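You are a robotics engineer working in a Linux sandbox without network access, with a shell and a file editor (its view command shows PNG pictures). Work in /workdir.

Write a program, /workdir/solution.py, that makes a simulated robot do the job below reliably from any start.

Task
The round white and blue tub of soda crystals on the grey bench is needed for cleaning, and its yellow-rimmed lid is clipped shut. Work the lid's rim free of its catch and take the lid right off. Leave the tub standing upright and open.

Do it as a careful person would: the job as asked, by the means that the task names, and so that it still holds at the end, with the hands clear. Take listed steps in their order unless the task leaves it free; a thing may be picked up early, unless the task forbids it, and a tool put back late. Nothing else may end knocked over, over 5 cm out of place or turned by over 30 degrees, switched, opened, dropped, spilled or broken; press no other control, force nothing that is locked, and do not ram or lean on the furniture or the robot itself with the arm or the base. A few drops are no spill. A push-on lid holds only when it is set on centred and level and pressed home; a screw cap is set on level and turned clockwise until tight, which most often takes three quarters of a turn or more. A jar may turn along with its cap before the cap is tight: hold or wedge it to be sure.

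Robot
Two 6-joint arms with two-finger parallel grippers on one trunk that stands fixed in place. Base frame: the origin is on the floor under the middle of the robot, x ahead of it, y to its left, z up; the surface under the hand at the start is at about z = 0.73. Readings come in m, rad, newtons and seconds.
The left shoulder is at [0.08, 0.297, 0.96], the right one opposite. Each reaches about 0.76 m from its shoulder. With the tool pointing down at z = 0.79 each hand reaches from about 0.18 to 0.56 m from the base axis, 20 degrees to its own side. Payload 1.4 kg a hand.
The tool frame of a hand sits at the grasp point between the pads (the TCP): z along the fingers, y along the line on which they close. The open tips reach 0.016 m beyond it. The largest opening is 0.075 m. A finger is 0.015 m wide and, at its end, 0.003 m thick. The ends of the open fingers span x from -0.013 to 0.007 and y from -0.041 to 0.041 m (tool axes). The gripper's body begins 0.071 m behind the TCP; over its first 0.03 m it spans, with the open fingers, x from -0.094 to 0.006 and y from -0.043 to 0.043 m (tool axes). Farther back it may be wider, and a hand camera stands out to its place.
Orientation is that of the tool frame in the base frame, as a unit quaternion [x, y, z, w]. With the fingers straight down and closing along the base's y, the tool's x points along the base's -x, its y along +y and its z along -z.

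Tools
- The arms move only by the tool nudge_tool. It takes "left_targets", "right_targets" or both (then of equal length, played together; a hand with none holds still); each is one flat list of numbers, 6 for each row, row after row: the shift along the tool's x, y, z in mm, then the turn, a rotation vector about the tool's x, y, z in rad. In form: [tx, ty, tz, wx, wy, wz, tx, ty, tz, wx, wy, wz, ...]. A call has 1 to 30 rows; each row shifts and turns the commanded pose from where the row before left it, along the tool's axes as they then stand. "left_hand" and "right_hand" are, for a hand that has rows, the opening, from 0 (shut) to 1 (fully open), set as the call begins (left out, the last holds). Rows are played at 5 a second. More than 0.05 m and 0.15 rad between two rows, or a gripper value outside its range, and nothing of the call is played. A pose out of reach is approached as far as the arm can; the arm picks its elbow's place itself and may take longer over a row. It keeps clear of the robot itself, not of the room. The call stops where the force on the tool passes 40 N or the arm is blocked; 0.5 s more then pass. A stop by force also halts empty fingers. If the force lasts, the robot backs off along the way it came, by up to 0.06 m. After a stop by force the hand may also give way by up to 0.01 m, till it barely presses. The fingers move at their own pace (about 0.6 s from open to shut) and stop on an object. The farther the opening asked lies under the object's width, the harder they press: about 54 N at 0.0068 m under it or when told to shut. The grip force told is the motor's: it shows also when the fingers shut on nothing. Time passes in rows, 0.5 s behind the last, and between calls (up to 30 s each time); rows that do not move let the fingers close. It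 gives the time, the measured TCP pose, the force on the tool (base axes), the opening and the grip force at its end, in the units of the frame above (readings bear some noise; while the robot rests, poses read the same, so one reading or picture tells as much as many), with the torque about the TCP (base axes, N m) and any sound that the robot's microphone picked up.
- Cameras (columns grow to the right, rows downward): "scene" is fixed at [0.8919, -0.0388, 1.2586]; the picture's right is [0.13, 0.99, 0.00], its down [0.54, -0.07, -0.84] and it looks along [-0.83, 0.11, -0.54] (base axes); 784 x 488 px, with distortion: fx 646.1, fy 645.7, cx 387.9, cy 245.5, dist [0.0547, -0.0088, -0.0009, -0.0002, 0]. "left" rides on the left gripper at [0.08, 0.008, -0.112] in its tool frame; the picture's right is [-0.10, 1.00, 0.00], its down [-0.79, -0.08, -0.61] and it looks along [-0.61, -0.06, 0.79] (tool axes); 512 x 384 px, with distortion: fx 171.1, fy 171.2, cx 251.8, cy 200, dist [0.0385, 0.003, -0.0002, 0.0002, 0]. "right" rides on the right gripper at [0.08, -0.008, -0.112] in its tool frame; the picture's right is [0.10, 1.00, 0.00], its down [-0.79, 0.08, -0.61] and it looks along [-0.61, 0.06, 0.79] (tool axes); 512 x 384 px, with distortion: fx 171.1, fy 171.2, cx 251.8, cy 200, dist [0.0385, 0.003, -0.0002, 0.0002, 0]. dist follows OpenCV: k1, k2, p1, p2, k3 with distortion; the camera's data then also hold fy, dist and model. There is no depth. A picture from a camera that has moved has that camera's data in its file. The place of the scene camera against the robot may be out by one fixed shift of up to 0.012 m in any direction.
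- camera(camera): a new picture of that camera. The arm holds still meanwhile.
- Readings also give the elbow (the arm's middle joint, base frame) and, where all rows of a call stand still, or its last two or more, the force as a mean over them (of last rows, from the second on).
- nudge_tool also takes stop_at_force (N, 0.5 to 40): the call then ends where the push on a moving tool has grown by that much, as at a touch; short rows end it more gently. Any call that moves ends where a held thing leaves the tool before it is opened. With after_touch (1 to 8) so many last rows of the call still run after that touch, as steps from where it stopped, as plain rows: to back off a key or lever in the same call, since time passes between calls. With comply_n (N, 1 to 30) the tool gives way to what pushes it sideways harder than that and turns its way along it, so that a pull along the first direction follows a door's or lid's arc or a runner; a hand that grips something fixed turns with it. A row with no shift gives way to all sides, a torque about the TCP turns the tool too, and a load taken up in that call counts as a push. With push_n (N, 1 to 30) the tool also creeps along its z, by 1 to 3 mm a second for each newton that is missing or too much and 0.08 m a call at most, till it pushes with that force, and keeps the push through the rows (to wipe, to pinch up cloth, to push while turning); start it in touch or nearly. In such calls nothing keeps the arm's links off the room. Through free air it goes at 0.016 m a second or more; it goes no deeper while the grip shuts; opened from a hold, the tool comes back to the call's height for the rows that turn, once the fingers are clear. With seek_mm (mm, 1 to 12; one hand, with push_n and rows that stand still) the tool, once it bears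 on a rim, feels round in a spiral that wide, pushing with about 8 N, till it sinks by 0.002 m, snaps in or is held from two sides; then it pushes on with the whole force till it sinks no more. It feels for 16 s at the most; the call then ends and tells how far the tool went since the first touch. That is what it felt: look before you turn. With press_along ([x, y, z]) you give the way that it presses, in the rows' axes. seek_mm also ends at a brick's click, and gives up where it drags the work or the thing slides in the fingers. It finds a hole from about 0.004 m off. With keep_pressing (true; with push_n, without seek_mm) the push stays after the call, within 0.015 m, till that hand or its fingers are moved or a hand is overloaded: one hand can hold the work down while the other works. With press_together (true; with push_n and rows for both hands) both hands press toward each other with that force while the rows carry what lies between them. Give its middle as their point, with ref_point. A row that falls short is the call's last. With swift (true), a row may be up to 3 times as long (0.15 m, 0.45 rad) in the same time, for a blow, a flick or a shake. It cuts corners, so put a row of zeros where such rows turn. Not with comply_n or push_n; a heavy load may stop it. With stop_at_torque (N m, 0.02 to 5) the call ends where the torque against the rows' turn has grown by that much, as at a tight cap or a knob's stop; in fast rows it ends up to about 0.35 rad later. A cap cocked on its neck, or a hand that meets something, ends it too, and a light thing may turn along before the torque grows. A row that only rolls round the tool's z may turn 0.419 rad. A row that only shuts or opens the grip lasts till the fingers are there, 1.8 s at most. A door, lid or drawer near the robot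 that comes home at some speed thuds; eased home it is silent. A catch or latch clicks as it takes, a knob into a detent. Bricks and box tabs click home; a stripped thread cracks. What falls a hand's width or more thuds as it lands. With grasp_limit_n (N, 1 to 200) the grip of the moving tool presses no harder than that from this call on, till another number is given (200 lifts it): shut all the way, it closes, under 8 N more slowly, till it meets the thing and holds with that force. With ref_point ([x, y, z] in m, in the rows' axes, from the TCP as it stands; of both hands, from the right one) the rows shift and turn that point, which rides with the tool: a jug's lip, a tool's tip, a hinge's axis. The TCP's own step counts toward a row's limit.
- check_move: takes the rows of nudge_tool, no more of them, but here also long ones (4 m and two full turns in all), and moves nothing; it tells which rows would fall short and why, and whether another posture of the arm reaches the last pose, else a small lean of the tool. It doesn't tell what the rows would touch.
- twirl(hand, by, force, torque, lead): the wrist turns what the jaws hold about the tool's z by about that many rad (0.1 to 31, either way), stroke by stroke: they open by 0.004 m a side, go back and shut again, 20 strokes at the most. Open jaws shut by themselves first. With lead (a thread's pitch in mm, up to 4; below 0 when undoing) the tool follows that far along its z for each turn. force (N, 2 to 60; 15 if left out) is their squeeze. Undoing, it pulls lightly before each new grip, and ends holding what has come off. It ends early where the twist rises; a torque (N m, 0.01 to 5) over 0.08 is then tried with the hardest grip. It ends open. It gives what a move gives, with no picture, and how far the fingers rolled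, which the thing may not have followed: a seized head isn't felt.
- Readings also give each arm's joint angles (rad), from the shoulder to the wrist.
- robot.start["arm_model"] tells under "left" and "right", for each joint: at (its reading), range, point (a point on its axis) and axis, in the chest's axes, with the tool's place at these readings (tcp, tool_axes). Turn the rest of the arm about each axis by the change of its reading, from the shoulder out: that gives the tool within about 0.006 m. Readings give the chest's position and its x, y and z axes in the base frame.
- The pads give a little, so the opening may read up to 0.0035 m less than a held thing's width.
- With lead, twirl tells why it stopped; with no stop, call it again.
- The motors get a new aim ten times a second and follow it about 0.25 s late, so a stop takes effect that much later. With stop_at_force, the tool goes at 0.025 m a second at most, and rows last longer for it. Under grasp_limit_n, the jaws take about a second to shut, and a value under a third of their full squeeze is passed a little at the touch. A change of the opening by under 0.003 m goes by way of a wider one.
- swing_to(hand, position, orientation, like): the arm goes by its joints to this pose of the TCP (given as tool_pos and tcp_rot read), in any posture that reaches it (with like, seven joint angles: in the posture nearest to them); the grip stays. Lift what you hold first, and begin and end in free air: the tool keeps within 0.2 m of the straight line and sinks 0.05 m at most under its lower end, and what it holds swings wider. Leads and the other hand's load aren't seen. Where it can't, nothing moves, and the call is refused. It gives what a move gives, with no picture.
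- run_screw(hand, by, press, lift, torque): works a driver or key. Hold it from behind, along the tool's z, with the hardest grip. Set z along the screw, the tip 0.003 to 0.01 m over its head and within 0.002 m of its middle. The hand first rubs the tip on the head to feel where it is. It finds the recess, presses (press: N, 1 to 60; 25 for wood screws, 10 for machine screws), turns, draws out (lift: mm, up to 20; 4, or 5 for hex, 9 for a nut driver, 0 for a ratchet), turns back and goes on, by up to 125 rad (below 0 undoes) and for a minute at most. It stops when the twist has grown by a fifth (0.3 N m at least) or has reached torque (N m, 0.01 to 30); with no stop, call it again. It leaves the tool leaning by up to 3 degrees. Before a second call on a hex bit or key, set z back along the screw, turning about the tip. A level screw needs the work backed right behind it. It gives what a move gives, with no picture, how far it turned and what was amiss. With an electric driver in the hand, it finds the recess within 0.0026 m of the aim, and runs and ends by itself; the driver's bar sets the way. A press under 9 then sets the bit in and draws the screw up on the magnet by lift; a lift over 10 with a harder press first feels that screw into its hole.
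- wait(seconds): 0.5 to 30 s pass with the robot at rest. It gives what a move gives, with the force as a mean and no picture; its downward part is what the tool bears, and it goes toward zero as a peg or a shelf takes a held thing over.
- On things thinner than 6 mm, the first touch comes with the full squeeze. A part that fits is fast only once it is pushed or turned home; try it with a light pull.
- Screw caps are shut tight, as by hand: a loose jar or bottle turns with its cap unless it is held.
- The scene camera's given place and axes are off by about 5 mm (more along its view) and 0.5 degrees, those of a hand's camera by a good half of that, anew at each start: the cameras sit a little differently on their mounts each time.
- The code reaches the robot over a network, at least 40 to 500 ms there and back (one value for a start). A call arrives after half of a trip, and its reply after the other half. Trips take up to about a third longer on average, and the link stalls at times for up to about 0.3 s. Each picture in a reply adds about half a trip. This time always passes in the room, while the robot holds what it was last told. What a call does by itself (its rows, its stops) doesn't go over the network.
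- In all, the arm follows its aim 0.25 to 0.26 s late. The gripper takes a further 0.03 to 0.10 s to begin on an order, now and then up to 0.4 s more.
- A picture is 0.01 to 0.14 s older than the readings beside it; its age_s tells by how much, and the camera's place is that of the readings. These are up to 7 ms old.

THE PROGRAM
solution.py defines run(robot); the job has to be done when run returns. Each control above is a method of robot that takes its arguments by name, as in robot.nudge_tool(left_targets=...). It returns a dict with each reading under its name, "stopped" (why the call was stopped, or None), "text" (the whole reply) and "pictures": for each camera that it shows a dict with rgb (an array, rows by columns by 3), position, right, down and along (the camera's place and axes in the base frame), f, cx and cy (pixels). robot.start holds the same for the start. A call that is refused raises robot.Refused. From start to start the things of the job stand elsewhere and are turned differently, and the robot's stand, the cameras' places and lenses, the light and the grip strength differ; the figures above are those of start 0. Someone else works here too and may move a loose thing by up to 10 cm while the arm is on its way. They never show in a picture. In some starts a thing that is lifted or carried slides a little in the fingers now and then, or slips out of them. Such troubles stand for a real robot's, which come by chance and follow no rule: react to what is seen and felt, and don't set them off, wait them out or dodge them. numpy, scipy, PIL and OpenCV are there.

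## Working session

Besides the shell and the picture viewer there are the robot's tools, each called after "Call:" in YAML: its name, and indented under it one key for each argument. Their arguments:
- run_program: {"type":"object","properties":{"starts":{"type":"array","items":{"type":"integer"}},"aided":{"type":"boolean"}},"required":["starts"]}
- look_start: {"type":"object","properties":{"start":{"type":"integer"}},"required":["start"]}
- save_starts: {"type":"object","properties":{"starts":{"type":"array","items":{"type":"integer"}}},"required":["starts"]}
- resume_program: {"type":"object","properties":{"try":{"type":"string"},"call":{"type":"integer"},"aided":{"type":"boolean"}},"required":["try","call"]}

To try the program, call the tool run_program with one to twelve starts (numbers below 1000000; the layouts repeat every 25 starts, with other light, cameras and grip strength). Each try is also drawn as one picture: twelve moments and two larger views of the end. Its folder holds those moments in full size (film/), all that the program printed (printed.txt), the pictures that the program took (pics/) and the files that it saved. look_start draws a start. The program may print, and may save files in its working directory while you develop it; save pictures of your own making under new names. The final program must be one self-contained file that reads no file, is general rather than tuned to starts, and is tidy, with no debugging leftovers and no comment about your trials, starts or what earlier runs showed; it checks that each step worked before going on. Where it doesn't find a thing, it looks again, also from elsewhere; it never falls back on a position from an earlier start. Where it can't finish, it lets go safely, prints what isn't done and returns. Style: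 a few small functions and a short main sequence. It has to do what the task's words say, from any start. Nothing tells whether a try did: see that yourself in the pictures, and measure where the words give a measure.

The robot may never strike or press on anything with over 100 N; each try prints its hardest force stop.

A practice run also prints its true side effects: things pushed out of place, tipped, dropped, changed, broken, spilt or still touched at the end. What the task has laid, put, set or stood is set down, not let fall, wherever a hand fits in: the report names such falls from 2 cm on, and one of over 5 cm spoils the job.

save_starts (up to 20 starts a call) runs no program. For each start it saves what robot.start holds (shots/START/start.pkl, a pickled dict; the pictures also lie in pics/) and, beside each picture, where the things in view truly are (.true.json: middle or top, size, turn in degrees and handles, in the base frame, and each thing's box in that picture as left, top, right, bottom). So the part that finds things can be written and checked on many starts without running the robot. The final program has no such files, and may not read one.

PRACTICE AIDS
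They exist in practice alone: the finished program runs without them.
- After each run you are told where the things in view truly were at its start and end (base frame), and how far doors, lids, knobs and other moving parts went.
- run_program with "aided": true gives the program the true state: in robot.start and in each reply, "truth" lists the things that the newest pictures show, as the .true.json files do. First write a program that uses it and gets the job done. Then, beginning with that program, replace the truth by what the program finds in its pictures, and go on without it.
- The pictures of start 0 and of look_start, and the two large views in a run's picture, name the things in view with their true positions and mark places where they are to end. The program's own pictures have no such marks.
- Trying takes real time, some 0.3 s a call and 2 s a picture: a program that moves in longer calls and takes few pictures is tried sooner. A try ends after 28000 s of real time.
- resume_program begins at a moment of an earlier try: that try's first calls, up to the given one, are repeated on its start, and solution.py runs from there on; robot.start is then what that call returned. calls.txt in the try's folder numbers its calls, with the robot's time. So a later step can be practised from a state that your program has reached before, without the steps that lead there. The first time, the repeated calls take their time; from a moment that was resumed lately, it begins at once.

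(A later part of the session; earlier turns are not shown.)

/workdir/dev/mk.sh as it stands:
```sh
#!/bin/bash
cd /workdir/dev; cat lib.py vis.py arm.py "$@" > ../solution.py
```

View /workdir/dev/v.png

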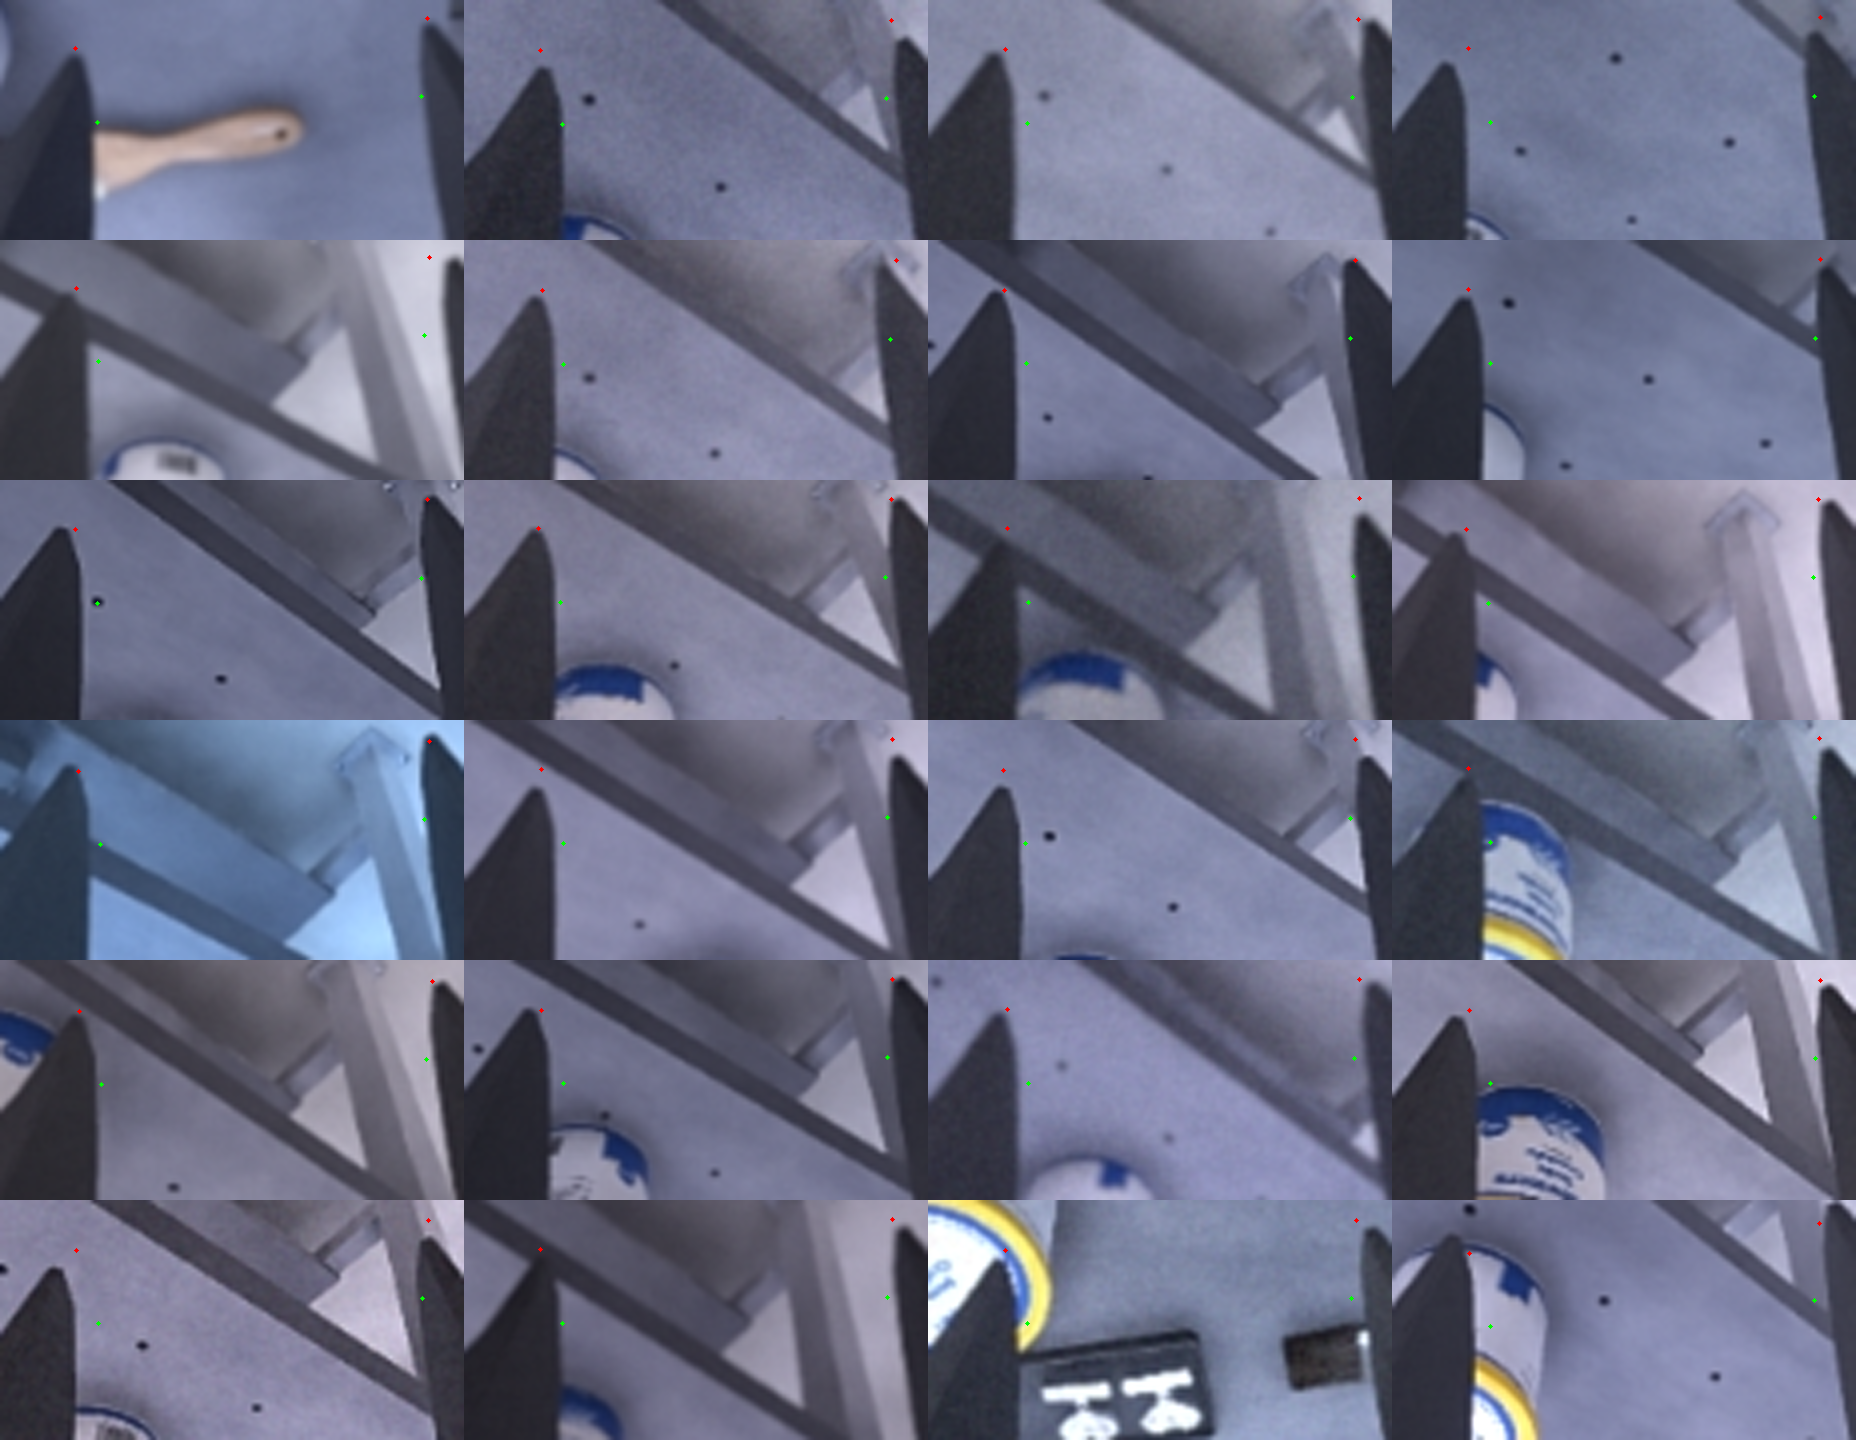

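```bash
cd /workdir; ls; ls runs dev dev/v2; cat dev/v2/main.py
```

```text
dev
m0.png
m1.png
pics
runs
shots
solution.py
start0
summ.py
summ.txt
z0.png
zoom.py
dev:
arm.py
chk.py
e1.py
e10.py
e11.py
e12.py
e2.py
e3.py
e4.py
e5.py
e6.py
e7.py
e8.py
e9.py
lib.py
mk.sh
mont.py
ortho.py
prof.py
reach.py
reach2.py
stiff.py
tv.py
tv2.py
tv3.py
tv4.py
v.png
v1.png
v2
v2.png
vis.py

dev/v2:
act.py
log.py
main.py
mk.sh
t1.py
ts.py
tv.py
util.py

runs:
002_start1
004_start6
005_start6
006_start6
007_start6
008_start10
009_start10
010_start10
011_start10
012_start12
013_start9
014_start2
015_start2
016_start2
017_start2
018_start2
019_start14
020_start0
020_start1
"""Unclip the lid of the soda tub, lift it off and lay it on the bench.

Shut fingertips go against the tub's wall just under the rim and are spread: the lower one
holds the wall down while the upper one lifts the rim out of its catch. The loose lid is then
pinched by its rim and laid on a clear patch of the bench.
"""
from collections import namedtuple

import cv2
import numpy as np
from scipy.optimize import least_squares
from scipy.spatial.transform import Rotation

UP = np.array([0.0, 0.0, 1.0])
BENCH_Z = 0.73
LID_ABOVE_BENCH = 0.106
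LID_R, LID_H, LABEL_R, WALL_R = 0.0578, 0.010, 0.0475, 0.054
FINGERTIP = np.array([-0.003, 0.0, 0.016])  # tool frame: middle of the shut tips' edge
TIP_CORNER = np.array([0.007, 0.0, 0.016])  # tool frame: that edge's corner on the camera's side
SLANT, CANT = np.radians(30), np.radians(22)  # prying hand: off the wall's normal, and rolled
LAY_PITCH = np.radians(35)

Pose = namedtuple("Pose", "p R")
Lid = namedtuple("Lid", "centre up score")
Stance = namedtuple("Stance", "heading pitch flip")


class GiveUp(Exception):
    """The job cannot be finished."""


# ---------------------------------------------------------------- geometry

def unit(v):
    return v / np.linalg.norm(v)


def turn(vector):
    return cv2.Rodrigues(np.asarray(vector, float))[0]


def turn_between(start, end):
    """Rotation vector, in the axes of start, that leads to end."""
    return Rotation.from_matrix(start.T @ end).as_rotvec()


def level(heading):
    return np.array([np.cos(heading), np.sin(heading), 0.0])


def hand_axes(heading, pitch, flip):
    """Fingers pitched down along heading; camera to their left (flip 1), right (-1) or under them (0)."""
    z = level(heading) * np.cos(pitch) - UP * np.sin(pitch)
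    y = level(heading + np.pi / 2)
    return np.column_stack([np.cross(y, z), y, z]) @ turn([0, 0, flip * np.pi / 2])


def circle(centre, up, radius):
    angle = np.linspace(0, 2 * np.pi, 48, endpoint=False)[:, None]
    x = unit(np.cross(up, [0.3, 1.0, 0.0]))
    return centre + radius * (np.cos(angle) * x + np.sin(angle) * np.cross(up, x))


# ---------------------------------------------------------------- arm

class Arm:
    """One arm: its model, its last readings (pose) and the pose it was last told to take (aim)."""

    JOINTS = [0, 1, 3, 4, 5, 6]

    def __init__(self, robot, side):
        model, chest = robot.start["arm_model"][side], np.array(robot.start["chest position"])
        self.robot, self.side, self.sign = robot, side, 1 if side == "left" else -1
        self.rest, self.axes = np.array(model["at"])[self.JOINTS], np.array(model["axis"])[self.JOINTS]
        self.points = np.array(model["point"])[self.JOINTS] + chest
        self.low, self.high = (np.array(model["range"])[self.JOINTS] + [0.03, -0.03]).T
        self.low[2] = 0.45  # the elbow stays bent
        self.tool = Pose(model["tcp"] + chest, Rotation.from_matrix(np.transpose(model["tool_axes"])).as_matrix())
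        self.sounds = []
        self.read(robot.start)
        self.aim = self.pose

    def read(self, reply):
        self.pose = Pose(np.array(reply[self.side + "_tool_pos"]),
                         Rotation.from_quat(reply[self.side + "_tcp_rot"]).as_matrix())
        self.joints = np.array(reply[self.side + "_joint angles"])[self.JOINTS]
        self.width = reply[self.side + "_grip_width"]

    def bearing(self, point):
        return np.arctan2(*(point - self.points[0])[1::-1])

    def forward(self, joints):
        """Tool pose and Jacobian at these joint angles."""
        R, shift, points, axes = np.eye(3), np.zeros(3), [], []
        for angle, axis, point in zip(joints - self.rest, self.axes, self.points):
            points.append(R @ point + shift)
            axes.append(R @ axis)
            R = R @ turn(unit(axis) * angle)
            shift = points[-1] - R @ point
        p = R @ self.tool.p + shift
        return Pose(p, R @ self.tool.R), np.hstack([np.cross(axes, p - np.array(points)), axes]).T

    def solve(self, goal, joints=None):
        """Joint angles for goal and whether they reach it; at a joint's end the orientation gives way."""
        if joints is None:
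            joints = np.array([-self.bearing(goal.p), 0.8, 1.2, -0.5, 1.57, 0.0])
        weight = np.repeat([1.0, 0.08], 3)
        for _ in range(40):
            pose, jacobian = self.forward(joints)
            error = weight * np.r_[goal.p - pose.p, pose.R @ turn_between(pose.R, goal.R)]
            jacobian, free = jacobian * weight[:, None], np.ones(6)
            for _ in range(2):
                J = jacobian * free
                step = np.linalg.solve(J.T @ J + 2e-5 * np.eye(6), J.T @ error)
                free *= ~(((joints <= self.low) & (step < 0)) | ((joints >= self.high) & (step > 0)))
            joints = np.clip(joints + step / max(1, np.abs(step).max() / 0.4), self.low, self.high)
            if np.abs(step).max() < 1e-3:
                break
        return joints, np.linalg.norm(error) < 1e-3

    def reaches(self, *poses):
        return all(self.solve(pose)[1] for pose in poses)

    def follow(self, poses, opening=None):
        """Play the poses as rows, one call for up to 30 of them; False if the arm was stopped."""
        for first in range(0, len(poses), 30):
            rows = []
            for pose in poses[first:first + 30]:
                rows += [*(self.aim.R.T @ (pose.p - self.aim.p) * 1000), *turn_between(self.aim.R, pose.R)]
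                self.aim = pose
            order = {self.side + "_targets": [float(x) for x in rows]}
            if opening is not None:
                order[self.side + "_hand"] = opening
            reply = self.robot.nudge_tool(**order)
            self.read(reply)
            self.sounds.append(str(reply.get("heard")))
            if reply["stopped"]:
                self.aim = self.pose
                return False
        return True

    def move(self, goal, step=0.03, opening=None):
        """Go to the reachable pose nearest to goal, by way of the joints, in rows of about step."""
        start = self.solve(self.aim, self.joints)[0]
        near = np.linalg.norm(turn_between(self.aim.R, goal.R)) < 0.5
        end = self.solve(goal, start if near else None)[0]
        poses = [self.aim]
        for share in np.linspace(0, 1, 120):
            pose = self.forward(start + (end - start) * share)[0]
            if share == 1 or np.linalg.norm(pose.p - poses[-1].p) > step \
                    or np.linalg.norm(turn_between(poses[-1].R, pose.R)) > 0.11:
                poses.append(pose)
        return self.follow(poses[1:], opening)

    def shift(self, by, step=0.03, opening=None):
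        return self.move(Pose(self.aim.p + by, self.aim.R), step, opening)

    def steer(self, goal, step=0.03, opening=None):
        """Move so that the measured pose, which trails the aim, comes to goal."""
        return self.move(Pose(goal.p + self.aim.p - self.pose.p, goal.R), step, opening)

    def grip(self, opening):
        self.follow([self.aim] * 3, opening)

    def picture(self, camera=None):
        reply = self.robot.camera(camera=camera or self.side)
        self.sounds.append(str(reply.get("heard")))
        return reply["pictures"][camera or self.side]


# ---------------------------------------------------------------- seeing the lid

def camera_axes(pic):
    return np.array([pic["right"], pic["down"], pic["along"]], float)


def flatten(pic, points):
    """Points as seen by an ideal camera of focal length 1."""
    seen = (points - pic["position"]) @ camera_axes(pic).T
    return seen[:, :2] / np.maximum(seen[:, 2:], 0.01)


def pixels(pic, points):
    flat = flatten(pic, points)
    r2 = (flat ** 2).sum(1, keepdims=True)
    return flat * (1 + pic["dist"][0] * r2 + pic["dist"][1] * r2 ** 2) * [pic["f"], pic["fy"]] + [pic["cx"], pic["cy"]]


def yellow_mask(pic):
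    """Yellow pixels at double size; near clear yellow, a washed-out one counts too."""
    image = cv2.GaussianBlur(cv2.resize(pic["rgb"], None, fx=2, fy=2).astype(np.float32), (0, 0), 1.0)
    r, g, b = image.transpose(2, 0, 1)
    yellow = np.where(g > 0.62 * r, (np.minimum(r, 1.15 * g) - b) / (r + 20), 0)
    near = cv2.dilate((yellow > 0.25).astype(np.uint8), np.ones((31, 31), np.uint8))
    return near & (yellow > 0.2 - 0.16 * np.clip((np.minimum(r, g) - 200) / 40, 0, 1))


def lid_shapes(pic, centre, up):
    """Points whose hull is the lid's outline, and those whose hull is not yellow (label or tub)."""
    half = up * LID_H / 2
    shapes = [np.vstack([circle(centre - half, up, LID_R), circle(centre + 0.6 * half, up, LID_R),
                         circle(centre + half, up, LID_R - 0.002)])]
    height = (pic["position"] - centre) @ up
    if height > LID_H:
        shapes.append(circle(centre + 0.8 * half, up, LABEL_R))
    elif height < -LID_H:
        shapes.append(np.vstack([circle(centre - half, up, WALL_R), circle(centre - 10 * half, up, WALL_R)]))
    return shapes


def edge_gaps(pic, edge, centre, up):
    """Pixels from each edge point to the nearest outline of a lid placed so."""
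    gaps = []
    for shape in lid_shapes(pic, centre, up):
        hull = cv2.convexHull(flatten(pic, shape).astype(np.float32))[:, 0].astype(float)
        normal = (np.roll(hull, -1, 0) - hull)[:, ::-1] * [1, -1]
        normal /= np.linalg.norm(normal, axis=1, keepdims=True) + 1e-12
        gaps.append((edge @ normal.T - (normal * hull).sum(1)).max(1) * pic["f"])
    return np.where(np.abs(gaps[0]) < np.abs(gaps[-1]), gaps[0], gaps[-1])


def fit_lid(pic, mask, edge, guess, leeway):
    """Fit the lid to the yellow edge; leeway holds how far it may be from guess (x, y, z, lean)."""
    spread = np.array([*leeway, leeway[-1]])

    def place(change):
        return guess.centre + change[:3], unit(guess.up + np.r_[change[3:], 0])

    def cost(change, scale):
        gaps = edge_gaps(pic, edge, *place(change)) / scale
        return np.r_[gaps / np.sqrt(1 + gaps ** 2) * np.sqrt(60 / len(gaps)), change / spread]

    change = np.zeros(5)
    for scale in (12, 4, 1.2, 0.6):
        change = least_squares(cost, change, x_scale=[.01, .01, .01, .1, .1], max_nfev=12, ftol=1e-4, args=(scale,)).x
    expected = np.zeros_like(mask)
    for value, shape in zip((1, 0), lid_shapes(pic, *place(change))):
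        corners = np.clip(pixels(pic, shape) * 2 + 0.5, -4000, 4000).round().astype(np.int32)
        cv2.fillConvexPoly(expected, cv2.convexHull(corners), value)
    on_outline = (np.abs(edge_gaps(pic, edge, *place(change))) < 1.2).mean()
    return Lid(*place(change), on_outline * (expected & mask).sum() / max(expected.sum(), 1))


def yellow_patches(pic, mask):
    """Edge points (flattened) of the largest yellow patches."""
    lens = np.array([[pic["f"], 0, pic["cx"]], [0, pic["fy"], pic["cy"]], [0, 0, 1]])
    _, labels, stats, _ = cv2.connectedComponentsWithStats(cv2.dilate(mask, np.ones((15, 15), np.uint8)))
    for label in np.argsort(-stats[1:, cv2.CC_STAT_AREA])[:5] + 1:
        points = np.vstack(cv2.findContours(mask * (labels == label), cv2.RETR_LIST, cv2.CHAIN_APPROX_NONE)[0])
        points = points[((points > 1) & (points < np.array(mask.shape[::-1]) - 2)).all((1, 2))]
        if len(points) >= 80:
            points = (points[::max(1, len(points) // 300)] - 0.5) / 2
            yield cv2.undistortPoints(points, lens, np.array(pic["dist"], float))[:, 0]


def find_lid(pic, height=BENCH_Z + LID_ABOVE_BENCH, up=UP, leeway=(0.05, 0.05, 0.03, 0.08)):
    """The lid at about this height in the picture, or None."""
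    mask, found = yellow_mask(pic), []
    for edge in yellow_patches(pic, mask):
        rays = np.column_stack([edge, np.ones(len(edge))]) @ camera_axes(pic)
        rays /= np.linalg.norm(rays, axis=1, keepdims=True)
        a, b = rays[list(np.unravel_index(np.argmin(rays @ rays.T), (len(rays),) * 2))]
        middle = unit(a + b)
        distances = [2 * LID_R / np.linalg.norm(a - b)]
        if middle[2] < -0.3:
            distances.append((height - pic["position"][2]) / middle[2])
        for distance in distances:
            centre = pic["position"] + middle * distance
            if abs(centre[2] - height) < 0.08:
                found.append(fit_lid(pic, mask, edge, Lid(centre, up, 0), leeway))
    return max((lid for lid in found if lid.score > 0.35), key=lambda lid: lid.score, default=None)


def find_lid_again(pic, known):
    """The lid within a few millimetres of where it was known to be, or None."""
    mask = yellow_mask(pic)
    found = [fit_lid(pic, mask, edge, known, (0.001, 0.001, 0.01, 0.01)) for edge in yellow_patches(pic, mask)]
    return max((lid for lid in found if lid.score > 0.35 and np.linalg.norm(lid.centre - known.centre) < 0.012),
               key=lambda lid: lid.score, default=None)
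```

```bash
cd /workdir; cat dev/v2/act.py; cat dev/v2/log.py; cat dev/v2/util.py; cat dev/v2/mk.sh; cat dev/v2/t1.py
```

```text
# ---------------------------------------------------------------- seeing the bench

CELL, MAP_CELLS = 0.002, 320


def bench_map(pic, lid):
    """The bench around the tub as seen from straight above, and where that view is valid."""
    offsets = (np.stack(np.mgrid[:MAP_CELLS, :MAP_CELLS], -1).reshape(-1, 2) - MAP_CELLS / 2) * CELL
    points = lid.centre + np.column_stack([offsets, np.full(len(offsets), -LID_ABOVE_BENCH)]) @ tilt_to(lid.up).T
    where = pixels(pic, points).astype(np.float32).reshape(MAP_CELLS, MAP_CELLS, 2)
    return cv2.remap(pic["rgb"].astype(np.float32) + 1, where, None, cv2.INTER_LINEAR)


def clear_spots(pic, lid):
    """Offsets from the tub of places with room for the lid, the best first."""
    return [np.array([-0.11, -0.11, 0])]


# ---------------------------------------------------------------- steps

def tilt_to(up):
    return turn(np.cross(UP, up))


def overlook(arm, point):
    """Take a picture of point from above."""
    heading = arm.bearing(point)
    arm.shift(UP * max(0, 0.93 - arm.pose.p[2]))
    arm.move(Pose(np.r_[(point - 0.2 * level(heading))[:2], BENCH_Z + 0.29], hand_axes(heading, 1.1, 0)), opening=1.0)
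    return arm.picture()


def park(arm):
    heading = 0.25 * arm.sign
    arm.move(Pose(np.r_[(arm.points[0] + 0.27 * level(heading))[:2], BENCH_Z + 0.29], hand_axes(heading, 1.4, 0)))


def locate(arm):
    """Where the lid is on the tub: from the scene camera, else from the hand above the bench."""
    lid = find_lid(arm.picture("scene"))
    for x, y in ((0.6, 0.0), (0.48, 0.0), (0.7, 0.15), (0.65, -0.2)):
        lid = lid or find_lid(overlook(arm, np.array([x, y, BENCH_Z])))
    if lid is None:
        raise GiveUp("the tub was not found")
    return lid


def standoff_pose(lid, stance):
    R = tilt_to(lid.up) @ hand_axes(*stance)
    return Pose(lid.centre - 0.115 * level(stance.heading) - 0.02 * R[:, 0] + 0.06 * UP, R)


def pry_pose(lid, stance, depth):
    """The shut tips' upper corner just under the rim, depth beyond the wall; the lower finger leads."""
    R = tilt_to(lid.up) @ hand_axes(*stance) @ turn([0, 0, stance.flip * CANT])
    inward = tilt_to(lid.up) @ level(stance.heading + stance.flip * SLANT)
    return Pose(lid.centre + inward * (depth - WALL_R) - lid.up * (LID_H / 2 + 0.0065) - R @ TIP_CORNER, R)


def pinch_pose(lid, stance, depth):
    """The rim between the tips, which are depth beyond the wall."""
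    R = tilt_to(lid.up) @ hand_axes(*stance)
    return Pose(lid.centre + tilt_to(lid.up) @ level(stance.heading) * (depth - WALL_R) - R @ FINGERTIP, R)


def choose_stance(arm, lid):
    """The most level way of the hand to the rim that the arm can take, or None."""
    for pitch in np.radians([0, 4, 8, 12, 16, 20]):
        for away in np.radians([30, 40, 20, 50, 10, 60, 0, 70]):
            for flip in (-arm.sign, arm.sign):
                stance = Stance(arm.bearing(lid.centre) - arm.sign * away, pitch, flip)
                if arm.reaches(pry_pose(lid, stance, 0.02), pry_pose(lid, stance, -0.02), standoff_pose(lid, stance),
                               pinch_pose(lid, stance, -0.02), pinch_pose(lid, stance, 0.02)):
                    return stance
    return None


def face_tub(arm, lid, opening):
    """Bring the hand before the tub; the lid as the hand's camera places it, and the stance."""
    for _ in range(5):
        stance = choose_stance(arm, lid)
        if stance is None:
            raise GiveUp("the tub is out of reach")
        arm.move(standoff_pose(lid, stance), opening=opening)
        seen = find_lid(arm.picture(), lid.centre[2], lid.up)
        if seen and np.linalg.norm(seen.centre - lid.centre) < 0.012 and seen.up @ lid.up > 0.999:
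            return seen, stance
        lid = seen or locate(arm)
    raise GiveUp("the hand's camera does not show the lid")


def close_in(arm, lid, stance, pose_at, depth):
    """Bring the tips to the wall, checking on the way that the lid is still there; the lid, or None."""
    arm.move(pose_at(lid, stance, -0.035))
    arm.steer(pose_at(lid, stance, -0.02), 0.01)
    lid = find_lid_again(arm.picture(), lid)
    if lid:
        arm.steer(pose_at(lid, stance, -0.01), 0.005)
        arm.steer(pose_at(lid, stance, depth), 0.005)
    return lid


def back_off(arm, stance):
    arm.shift(-0.035 * level(stance.heading), 0.01)


def pry(arm, lid):
    """Spread the fingers between wall and rim until the catch is heard to let go."""
    for attempt in range(6):
        lid, stance = face_tub(arm, lid, 0.0)
        if close_in(arm, lid, stance, pry_pose, 0.006):
            arm.shift(0.005 * level(stance.heading + stance.flip * SLANT), 0.003, opening=0.3)
            arm.picture()
        back_off(arm, stance)
        if "pop" in " ".join(arm.sounds):
            return lid
    raise GiveUp("the lid is still clipped on")


def take_lid(arm, lid):
    """Pinch the loose lid by its rim and lift it clear of the tub."""
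    for attempt in range(4):
        lid, stance = face_tub(arm, lid, 0.45)
        if close_in(arm, lid, stance, pinch_pose, 0.003):
            arm.grip(0.0)
            arm.picture()
            if 0.005 < arm.width < 0.014:
                arm.shift(0.055 * UP, 0.008)
                arm.picture()
                if arm.width > 0.005:
                    return lid, stance
            arm.grip(0.45)
        back_off(arm, stance)
    raise GiveUp("the loose lid is still on the tub")


def lay_pose(arm, spot, flip, height):
    """The hand, pitched down, with its tips height above the near rim of a lid lying at spot."""
    heading = arm.bearing(spot)
    R = hand_axes(heading, LAY_PITCH, flip)
    return Pose(spot - WALL_R * level(heading) + height * UP - R @ FINGERTIP, R)


def lay_lid(arm, spot, flip):
    """Lower the lid's far edge onto the bench, then let the near edge down on the lower finger."""
    far_edge_down = 2 * LID_R * np.sin(LAY_PITCH)
    arm.move(lay_pose(arm, spot, flip, LID_ABOVE_BENCH + 0.085), 0.02)
    arm.picture()
    arm.steer(lay_pose(arm, spot, flip, far_edge_down + 0.02), 0.015)
    arm.picture()
    arm.steer(lay_pose(arm, spot, flip, far_edge_down - 0.005), 0.005)
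    arm.picture()
    arm.grip(0.25)
    arm.picture()
    arm.steer(lay_pose(arm, spot, flip, 0.03), 0.006)
    arm.picture()
    arm.steer(lay_pose(arm, spot, flip, 0.005), 0.006)
    arm.picture()
    arm.shift(-0.03 * level(arm.bearing(spot)), 0.006)
    arm.picture()


def run(robot):
    arm, other = Arm(robot, "left"), Arm(robot, "right")
    try:
        park(other)
        lid = pry(arm, locate(arm))
        pic = overlook(arm, lid.centre)
        offset = clear_spots(pic, find_lid(pic))[0]
        lid, stance = take_lid(arm, lid)
        spot = lid.centre + offset - LID_ABOVE_BENCH * UP
        lay_lid(arm, spot, stance.flip)
        overlook(arm, lid.centre)
    except GiveUp as trouble:
        print("Not done:", trouble)


# ---- dev logging
np.set_printoptions(precision=3, suppress=True, linewidth=200)
_log = open('log.txt', 'w'); _n = [0]
def L(*a): print(*a, file=_log, flush=True)
def _fmt(x):
    if isinstance(x, Lid): return f'Lid({(x.centre*1000).round(1)} {x.up[:2]} {x.score:.2f})'
    if isinstance(x, Stance): return f'St({np.degrees(x.heading):.0f},{np.degrees(x.pitch):.0f},{x.flip})'
    if isinstance(x, (tuple, list)): return '(' + ' '.join(map(_fmt, x[:4])) + ')'
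    return 'pic' if isinstance(x, dict) else str(x)
def _wrap(name):
    f = globals().get(name)
    if f is None: return
    def g(*a, **k):
        r = f(*a, **k); L(' ', name, '->', _fmt(r)); return r
    globals()[name] = g
for _x in 'find_lid find_lid_again choose_stance close_in pry take_lid lay_lid locate clear_spots choose_spot'.split(): _wrap(_x)
class _Spy:
    def __init__(s, r): s.r = r; s.start = r.start; s.Refused = r.Refused; s.n = 0
    def __getattr__(s, name):
        def call(**k):
            rep = getattr(s.r, name)(**k); s.n += 1
            side = 'right' if 'right_targets' in k or k.get('camera') == 'right' else 'left'
            notes = [l for l in rep['text'].split('\n') if l.strip() and not l.startswith(('left_', 'right_', 'chest', 'clock', 'taken', 'stops so far', 'truth')) and 'picture' not in l and 'joints allow' not in l]
            if name == 'camera':
                t = rep.get('truth'); t = (t['things'] if isinstance(t, dict) else t) or []
                L(s.n, 'camera', k['camera'], *[f"{x['name'][-3:]} {x['centre']} y{x['yaw']:.0f} t{x['tilt']}" for x in t if x['name'] in ('lid', 'soda crystals tub')], *notes)
                cv2.imwrite(f'c{s.n:03d}.jpg', rep['pictures'][k['camera']]['rgb'][:, :, ::-1])
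            else:
                L(s.n, f"t={rep['clock']:.1f}", side[0], len(k.get(side + '_targets', [])) // 6, 'rows', (np.array(rep[side + '_tool_pos']) * 1000).round(1), 'F', rep[side + '_force'], 'w', rep[side + '_grip_width'], 'q', np.round(rep[side + '_joint angles'], 2)[[0, 1, 3, 4, 5, 6]], *notes)
            return rep
        return call
_run = run
def run(robot): _run(_Spy(robot))
import pickle,json,glob,sys,time,types
exec(open('/workdir/dev/v2/main.py').read()); exec(open('/workdir/dev/v2/act.py').read())
np.set_printoptions(precision=3,suppress=True,linewidth=170)
def load_pic(f):
    p=json.load(open(f[:-4]+'.json')); p={k:np.array(v) if isinstance(v,list) else v for k,v in p.items()}
    p['rgb']=cv2.imread(f)[:,:,::-1].copy(); return p
def draw(pic,lid,s=2):
    im=cv2.resize(pic['rgb'][:,:,::-1],None,fx=s,fy=s,interpolation=cv2.INTER_CUBIC)
    if lid:
      for P in lid_shapes(pic,lid.centre,lid.up):
        cv2.polylines(im,[cv2.convexHull(((pixels(pic,P)*s+(s-1)/2)*16).clip(-1e6,1e6).astype(np.int32))],True,(0,0,255),1,cv2.LINE_AA,4)
    return im
def sheet(ims,cols,out='/workdir/dev/v.png'):
    h=max(i.shape[0] for i in ims); w=max(i.shape[1] for i in ims)
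    ims=[cv2.copyMakeBorder(i,0,h-i.shape[0],0,w-i.shape[1],0) for i in ims]
    while len(ims)%cols: ims.append(ims[0]*0)
    cv2.imwrite(out,np.vstack([np.hstack(ims[i:i+cols]) for i in range(0,len(ims),cols)]))
#!/bin/bash
cd /workdir/dev/v2; cat main.py act.py "$@" > /workdir/solution.py
exec(open('util.py').read())
ims=[]
for s in range(24):
    S=pickle.load(open(f'../../shots/{s}/start.pkl','rb')); p=S['pictures']['left']
    P=np.array(S['left_tool_pos']); R=Rotation.from_quat(S['left_tcp_rot']).as_matrix(); w=S['left_grip_width']/2
    px=pixels(p,P+np.array([[.007,w,.016],[.007,-w,.016],[-.013,w,.016],[-.013,-w,.016]])@R.T)
    if s<8: print(s,(R.T@(p['position']-P)*1000).round(1),R.T@p['along'],p['f'],p['cx'],p['cy'],w)
    k=4; x0,y0=int(p['cx'])-62,int(p['cy'])-32
    im=cv2.resize(p['rgb'][y0:y0+60,x0:x0+116,::-1],None,fx=k,fy=k,interpolation=cv2.INTER_CUBIC)
    for i,q in enumerate(px): cv2.circle(im,tuple(((q-[x0,y0]+.5)*k).astype(int)),2,(0,0,255) if i<2 else (0,255,0),-1)
    ims.append(im)
sheet(ims,4)
```

```bash
cd /workdir; cut -c1-230 runs/020_start1/log.txt | head -48; ls runs/020_start1; cat dev/mont.py
```

```text
1 t=2.4 r 9 rows [ 322.7 -367.4 1017.2] F [5.3, -0.9, 3.5] w 0.075 q [-0.25  0.02  1.65  1.31  1.57  0.  ]
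2 camera scene tub [0.615, 0.047, 0.784] y-45 t0 lid [0.615, 0.047, 0.836] y-45 t0
  find_lid -> None
3 t=3.5 l 1 rows [356.8 168.8 949.2] F [0.0, 0.7, 0.2] w 0.075 q [0.36 0.36 1.53 1.25 1.56 0.36]
4 t=5.4 l 6 rows [ 424.6   98.2 1014.3] F [5.9, -2.6, 2.8] w 0.075 q [0.5  0.31 1.34 1.03 1.57 0.01]
5 camera left tub [0.615, 0.047, 0.784] y-45 t0 lid [0.615, 0.047, 0.836] y-45 t0
  find_lid -> Lid([626.7  37.5 859.8] [-0.029  0.025] 0.52)
  locate -> Lid([626.7  37.5 859.8] [-0.029  0.025] 0.52)
  choose_stance -> St(-55,0,-1)
6 t=9.8 l 16 rows [577.4 141.7 925.2] F [-1.8, -0.8, 3.0] w 0.0 q [-0.    0.94  1.8  -1.24  0.61  1.61]
7 camera left tub [0.615, 0.047, 0.784] y-45 t0 lid [0.615, 0.047, 0.836] y-45 t0
  find_lid -> Lid([617.8  43.  846.4] [-0.035  0.01 ] 0.46)
  choose_stance -> St(-55,0,-1)
8 t=10.9 l 1 rows [569.  147.  910.9] F [5.0, -0.4, -1.6] w 0.0 q [-0.02  0.96  1.84 -1.29  0.6   1.6 ]
9 camera left tub [0.615, 0.047, 0.784] y-45 t0 lid [0.615, 0.047, 0.836] y-45 t0
  find_lid -> Lid([618.6  43.1 846.4] [-0.037  0.002] 0.40)
10 t=12.7 l 4 rows [607.2 148.3 836.7] F [-5.1, -0.1, 4.4] w 0.0 q [-0.02  1.32  1.49 -1.29  0.6   1.96]
11 t=13.7 l 2 rows [607.7 135.6 831.5] F [-4.2, 0.1, 3.8] w 0.0 q [ 0.01  1.34  1.48 -1.3   0.62  1.96]
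12 camera left tub [0.615, 0.047, 0.784] y-45 t0 lid [0.615, 0.047, 0.836] y-45 t0
  find_lid_again -> Lid([618.4  43.  843.6] [-0.038  0.001] 0.50)
13 t=15.3 l 3 rows [608.  124.9 827.7] F [-6.6, 0.5, 6.1] w 0.0 q [ 0.03  1.35  1.46 -1.3   0.65  1.96]
14 t=16.7 l 4 rows [612.  107.3 831.5] F [-3.8, 1.0, 3.6] w 0.0 q [ 0.07  1.35  1.44 -1.28  0.68  1.96]
  close_in -> Lid([618.4  43.  843.6] [-0.038  0.001] 0.50)
15 t=17.8 l 2 rows [614.6 107.  829.8] F [-2.8, 2.0, 3.0] w 0.022 q [ 0.07  1.35  1.44 -1.26  0.7   1.96]
16 camera left tub [0.615, 0.045, 0.784] y-45 t0 lid [0.615, 0.045, 0.836] y-45 t0
17 t=19.4 l 4 rows [592.2 127.8 816.6] F [4.1, -0.3, -5.1] w 0.022 q [ 0.03  1.34  1.56 -1.33  0.65  1.96]
  choose_stance -> St(-55,0,-1)
18 t=21.0 l 4 rows [569.5 147.7 900.3] F [5.4, -1.8, -4.0] w 0.0 q [-0.02  0.97  1.84 -1.27  0.6   1.58]
19 camera left tub [0.615, 0.045, 0.784] y-45 t0 lid [0.615, 0.045, 0.836] y-45 t0
  find_lid -> Lid([618.7  41.  846.6] [-0.039 -0.011] 0.43)
20 t=22.8 l 4 rows [606.9 147.3 838.7] F [-6.0, 0.4, 4.4] w 0.0 q [-0.01  1.31  1.5  -1.28  0.6   1.94]
21 t=23.8 l 2 rows [607.4 133.7 833.2] F [-4.9, 0.1, 3.7] w 0.0 q [ 0.01  1.32  1.49 -1.28  0.63  1.94]
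22 camera left tub [0.615, 0.045, 0.784] y-45 t0 lid [0.615, 0.045, 0.836] y-45 t0
  find_lid_again -> Lid([618.5  40.9 843.5] [-0.039 -0.012] 0.57)
23 t=25.3 l 3 rows [609.9 121.8 831. ] F [-6.7, 0.5, 5.9] w 0.0 q [ 0.04  1.34  1.47 -1.28  0.65  1.94]
24 t=26.8 l 4 rows [611.2 105.6 828.7] F [-6.0, 1.6, 4.5] w 0.0 q [ 0.07  1.35  1.44 -1.27  0.69  1.94]
  close_in -> Lid([618.5  40.9 843.5] [-0.039 -0.012] 0.57)
25 t=27.8 l 2 rows [614.2 105.2 828.3] F [-3.8, 2.8, 2.8] w 0.022 q [ 0.07  1.35  1.44 -1.26  0.7   1.94]
26 camera left tub [0.615, 0.043, 0.784] y-45 t0 lid [0.615, 0.043, 0.836] y-45 t0
27 t=29.5 l 4 rows [590.6 124.6 814.7] F [4.0, -0.8, -5.3] w 0.022 q [ 0.04  1.34  1.56 -1.33  0.65  1.94]
  choose_stance -> St(-55,0,-1)
28 t=31.1 l 4 rows [568.1 144.5 899.1] F [1.0, -1.2, -2.0] w 0.0 q [-0.01  0.97  1.84 -1.25  0.61  1.57]
29 camera left tub [0.615, 0.043, 0.784] y-45 t0 lid [0.615, 0.043, 0.836] y-45 t0
  find_lid -> Lid([616.8  40.4 847.2] [-0.038 -0.012] 0.50)
30 t=32.9 l 4 rows [605.1 145.9 840. ] F [-6.8, -1.2, 6.2] w 0.0 q [-0.01  1.29  1.52 -1.27  0.6   1.93]
31 t=34.0 l 2 rows [606.3 134.4 833.1] F [-4.5, 0.9, 3.1] w 0.0 q [ 0.01  1.32  1.5  -1.27  0.62  1.93]
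32 camera left tub [0.615, 0.043, 0.784] y-45 t0 lid [0.615, 0.043, 0.836] y-45 t0
  find_lid_again -> Lid([616.1  40.2 842.9] [-0.042 -0.021] 0.62)
c002.jpg
c005.jpg
c007.jpg
c009.jpg
c012.jpg
c016.jpg
c019.jpg
c022.jpg
c026.jpg
c029.jpg
c032.jpg
c036.jpg
c039.jpg
c042.jpg
c046.jpg
c049.jpg
c052.jpg
c056.jpg
c059.jpg
c062.jpg
c066.jpg
calls.txt
film
film.png
log.txt
pics
printed.txt
solution.py
import sys,cv2,numpy as np,glob
# mont.py out cols scale [crop x0,y0,x1,y1] files...
out,cols,sc=sys.argv[1],int(sys.argv[2]),float(sys.argv[3]); a=sys.argv[4:]; crop=None
if ',' in a[0] and not a[0].endswith('png'): crop=list(map(int,a[0].split(','))); a=a[1:]
ims=[]
for f in a:
    im=cv2.imread(f)
    if crop: im=im[crop[1]:crop[3],crop[0]:crop[2]]
    im=cv2.resize(im,None,fx=sc,fy=sc,interpolation=cv2.INTER_CUBIC if sc>1 else cv2.INTER_AREA)
    cv2.putText(im,'/'.join(f.split('/')[-3::2])[:-4],(3,14),0,0.45,(0,0,255),1); ims.append(im)
h=max(i.shape[0] for i in ims); w=max(i.shape[1] for i in ims)
ims=[cv2.copyMakeBorder(i,0,h-i.shape[0],0,w-i.shape[1],0) for i in ims]
while len(ims)%cols: ims.append(np.zeros_like(ims[0]))
cv2.imwrite(out,np.vstack([np.hstack(ims[i:i+cols]) for i in range(0,len(ims),cols)]))
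```

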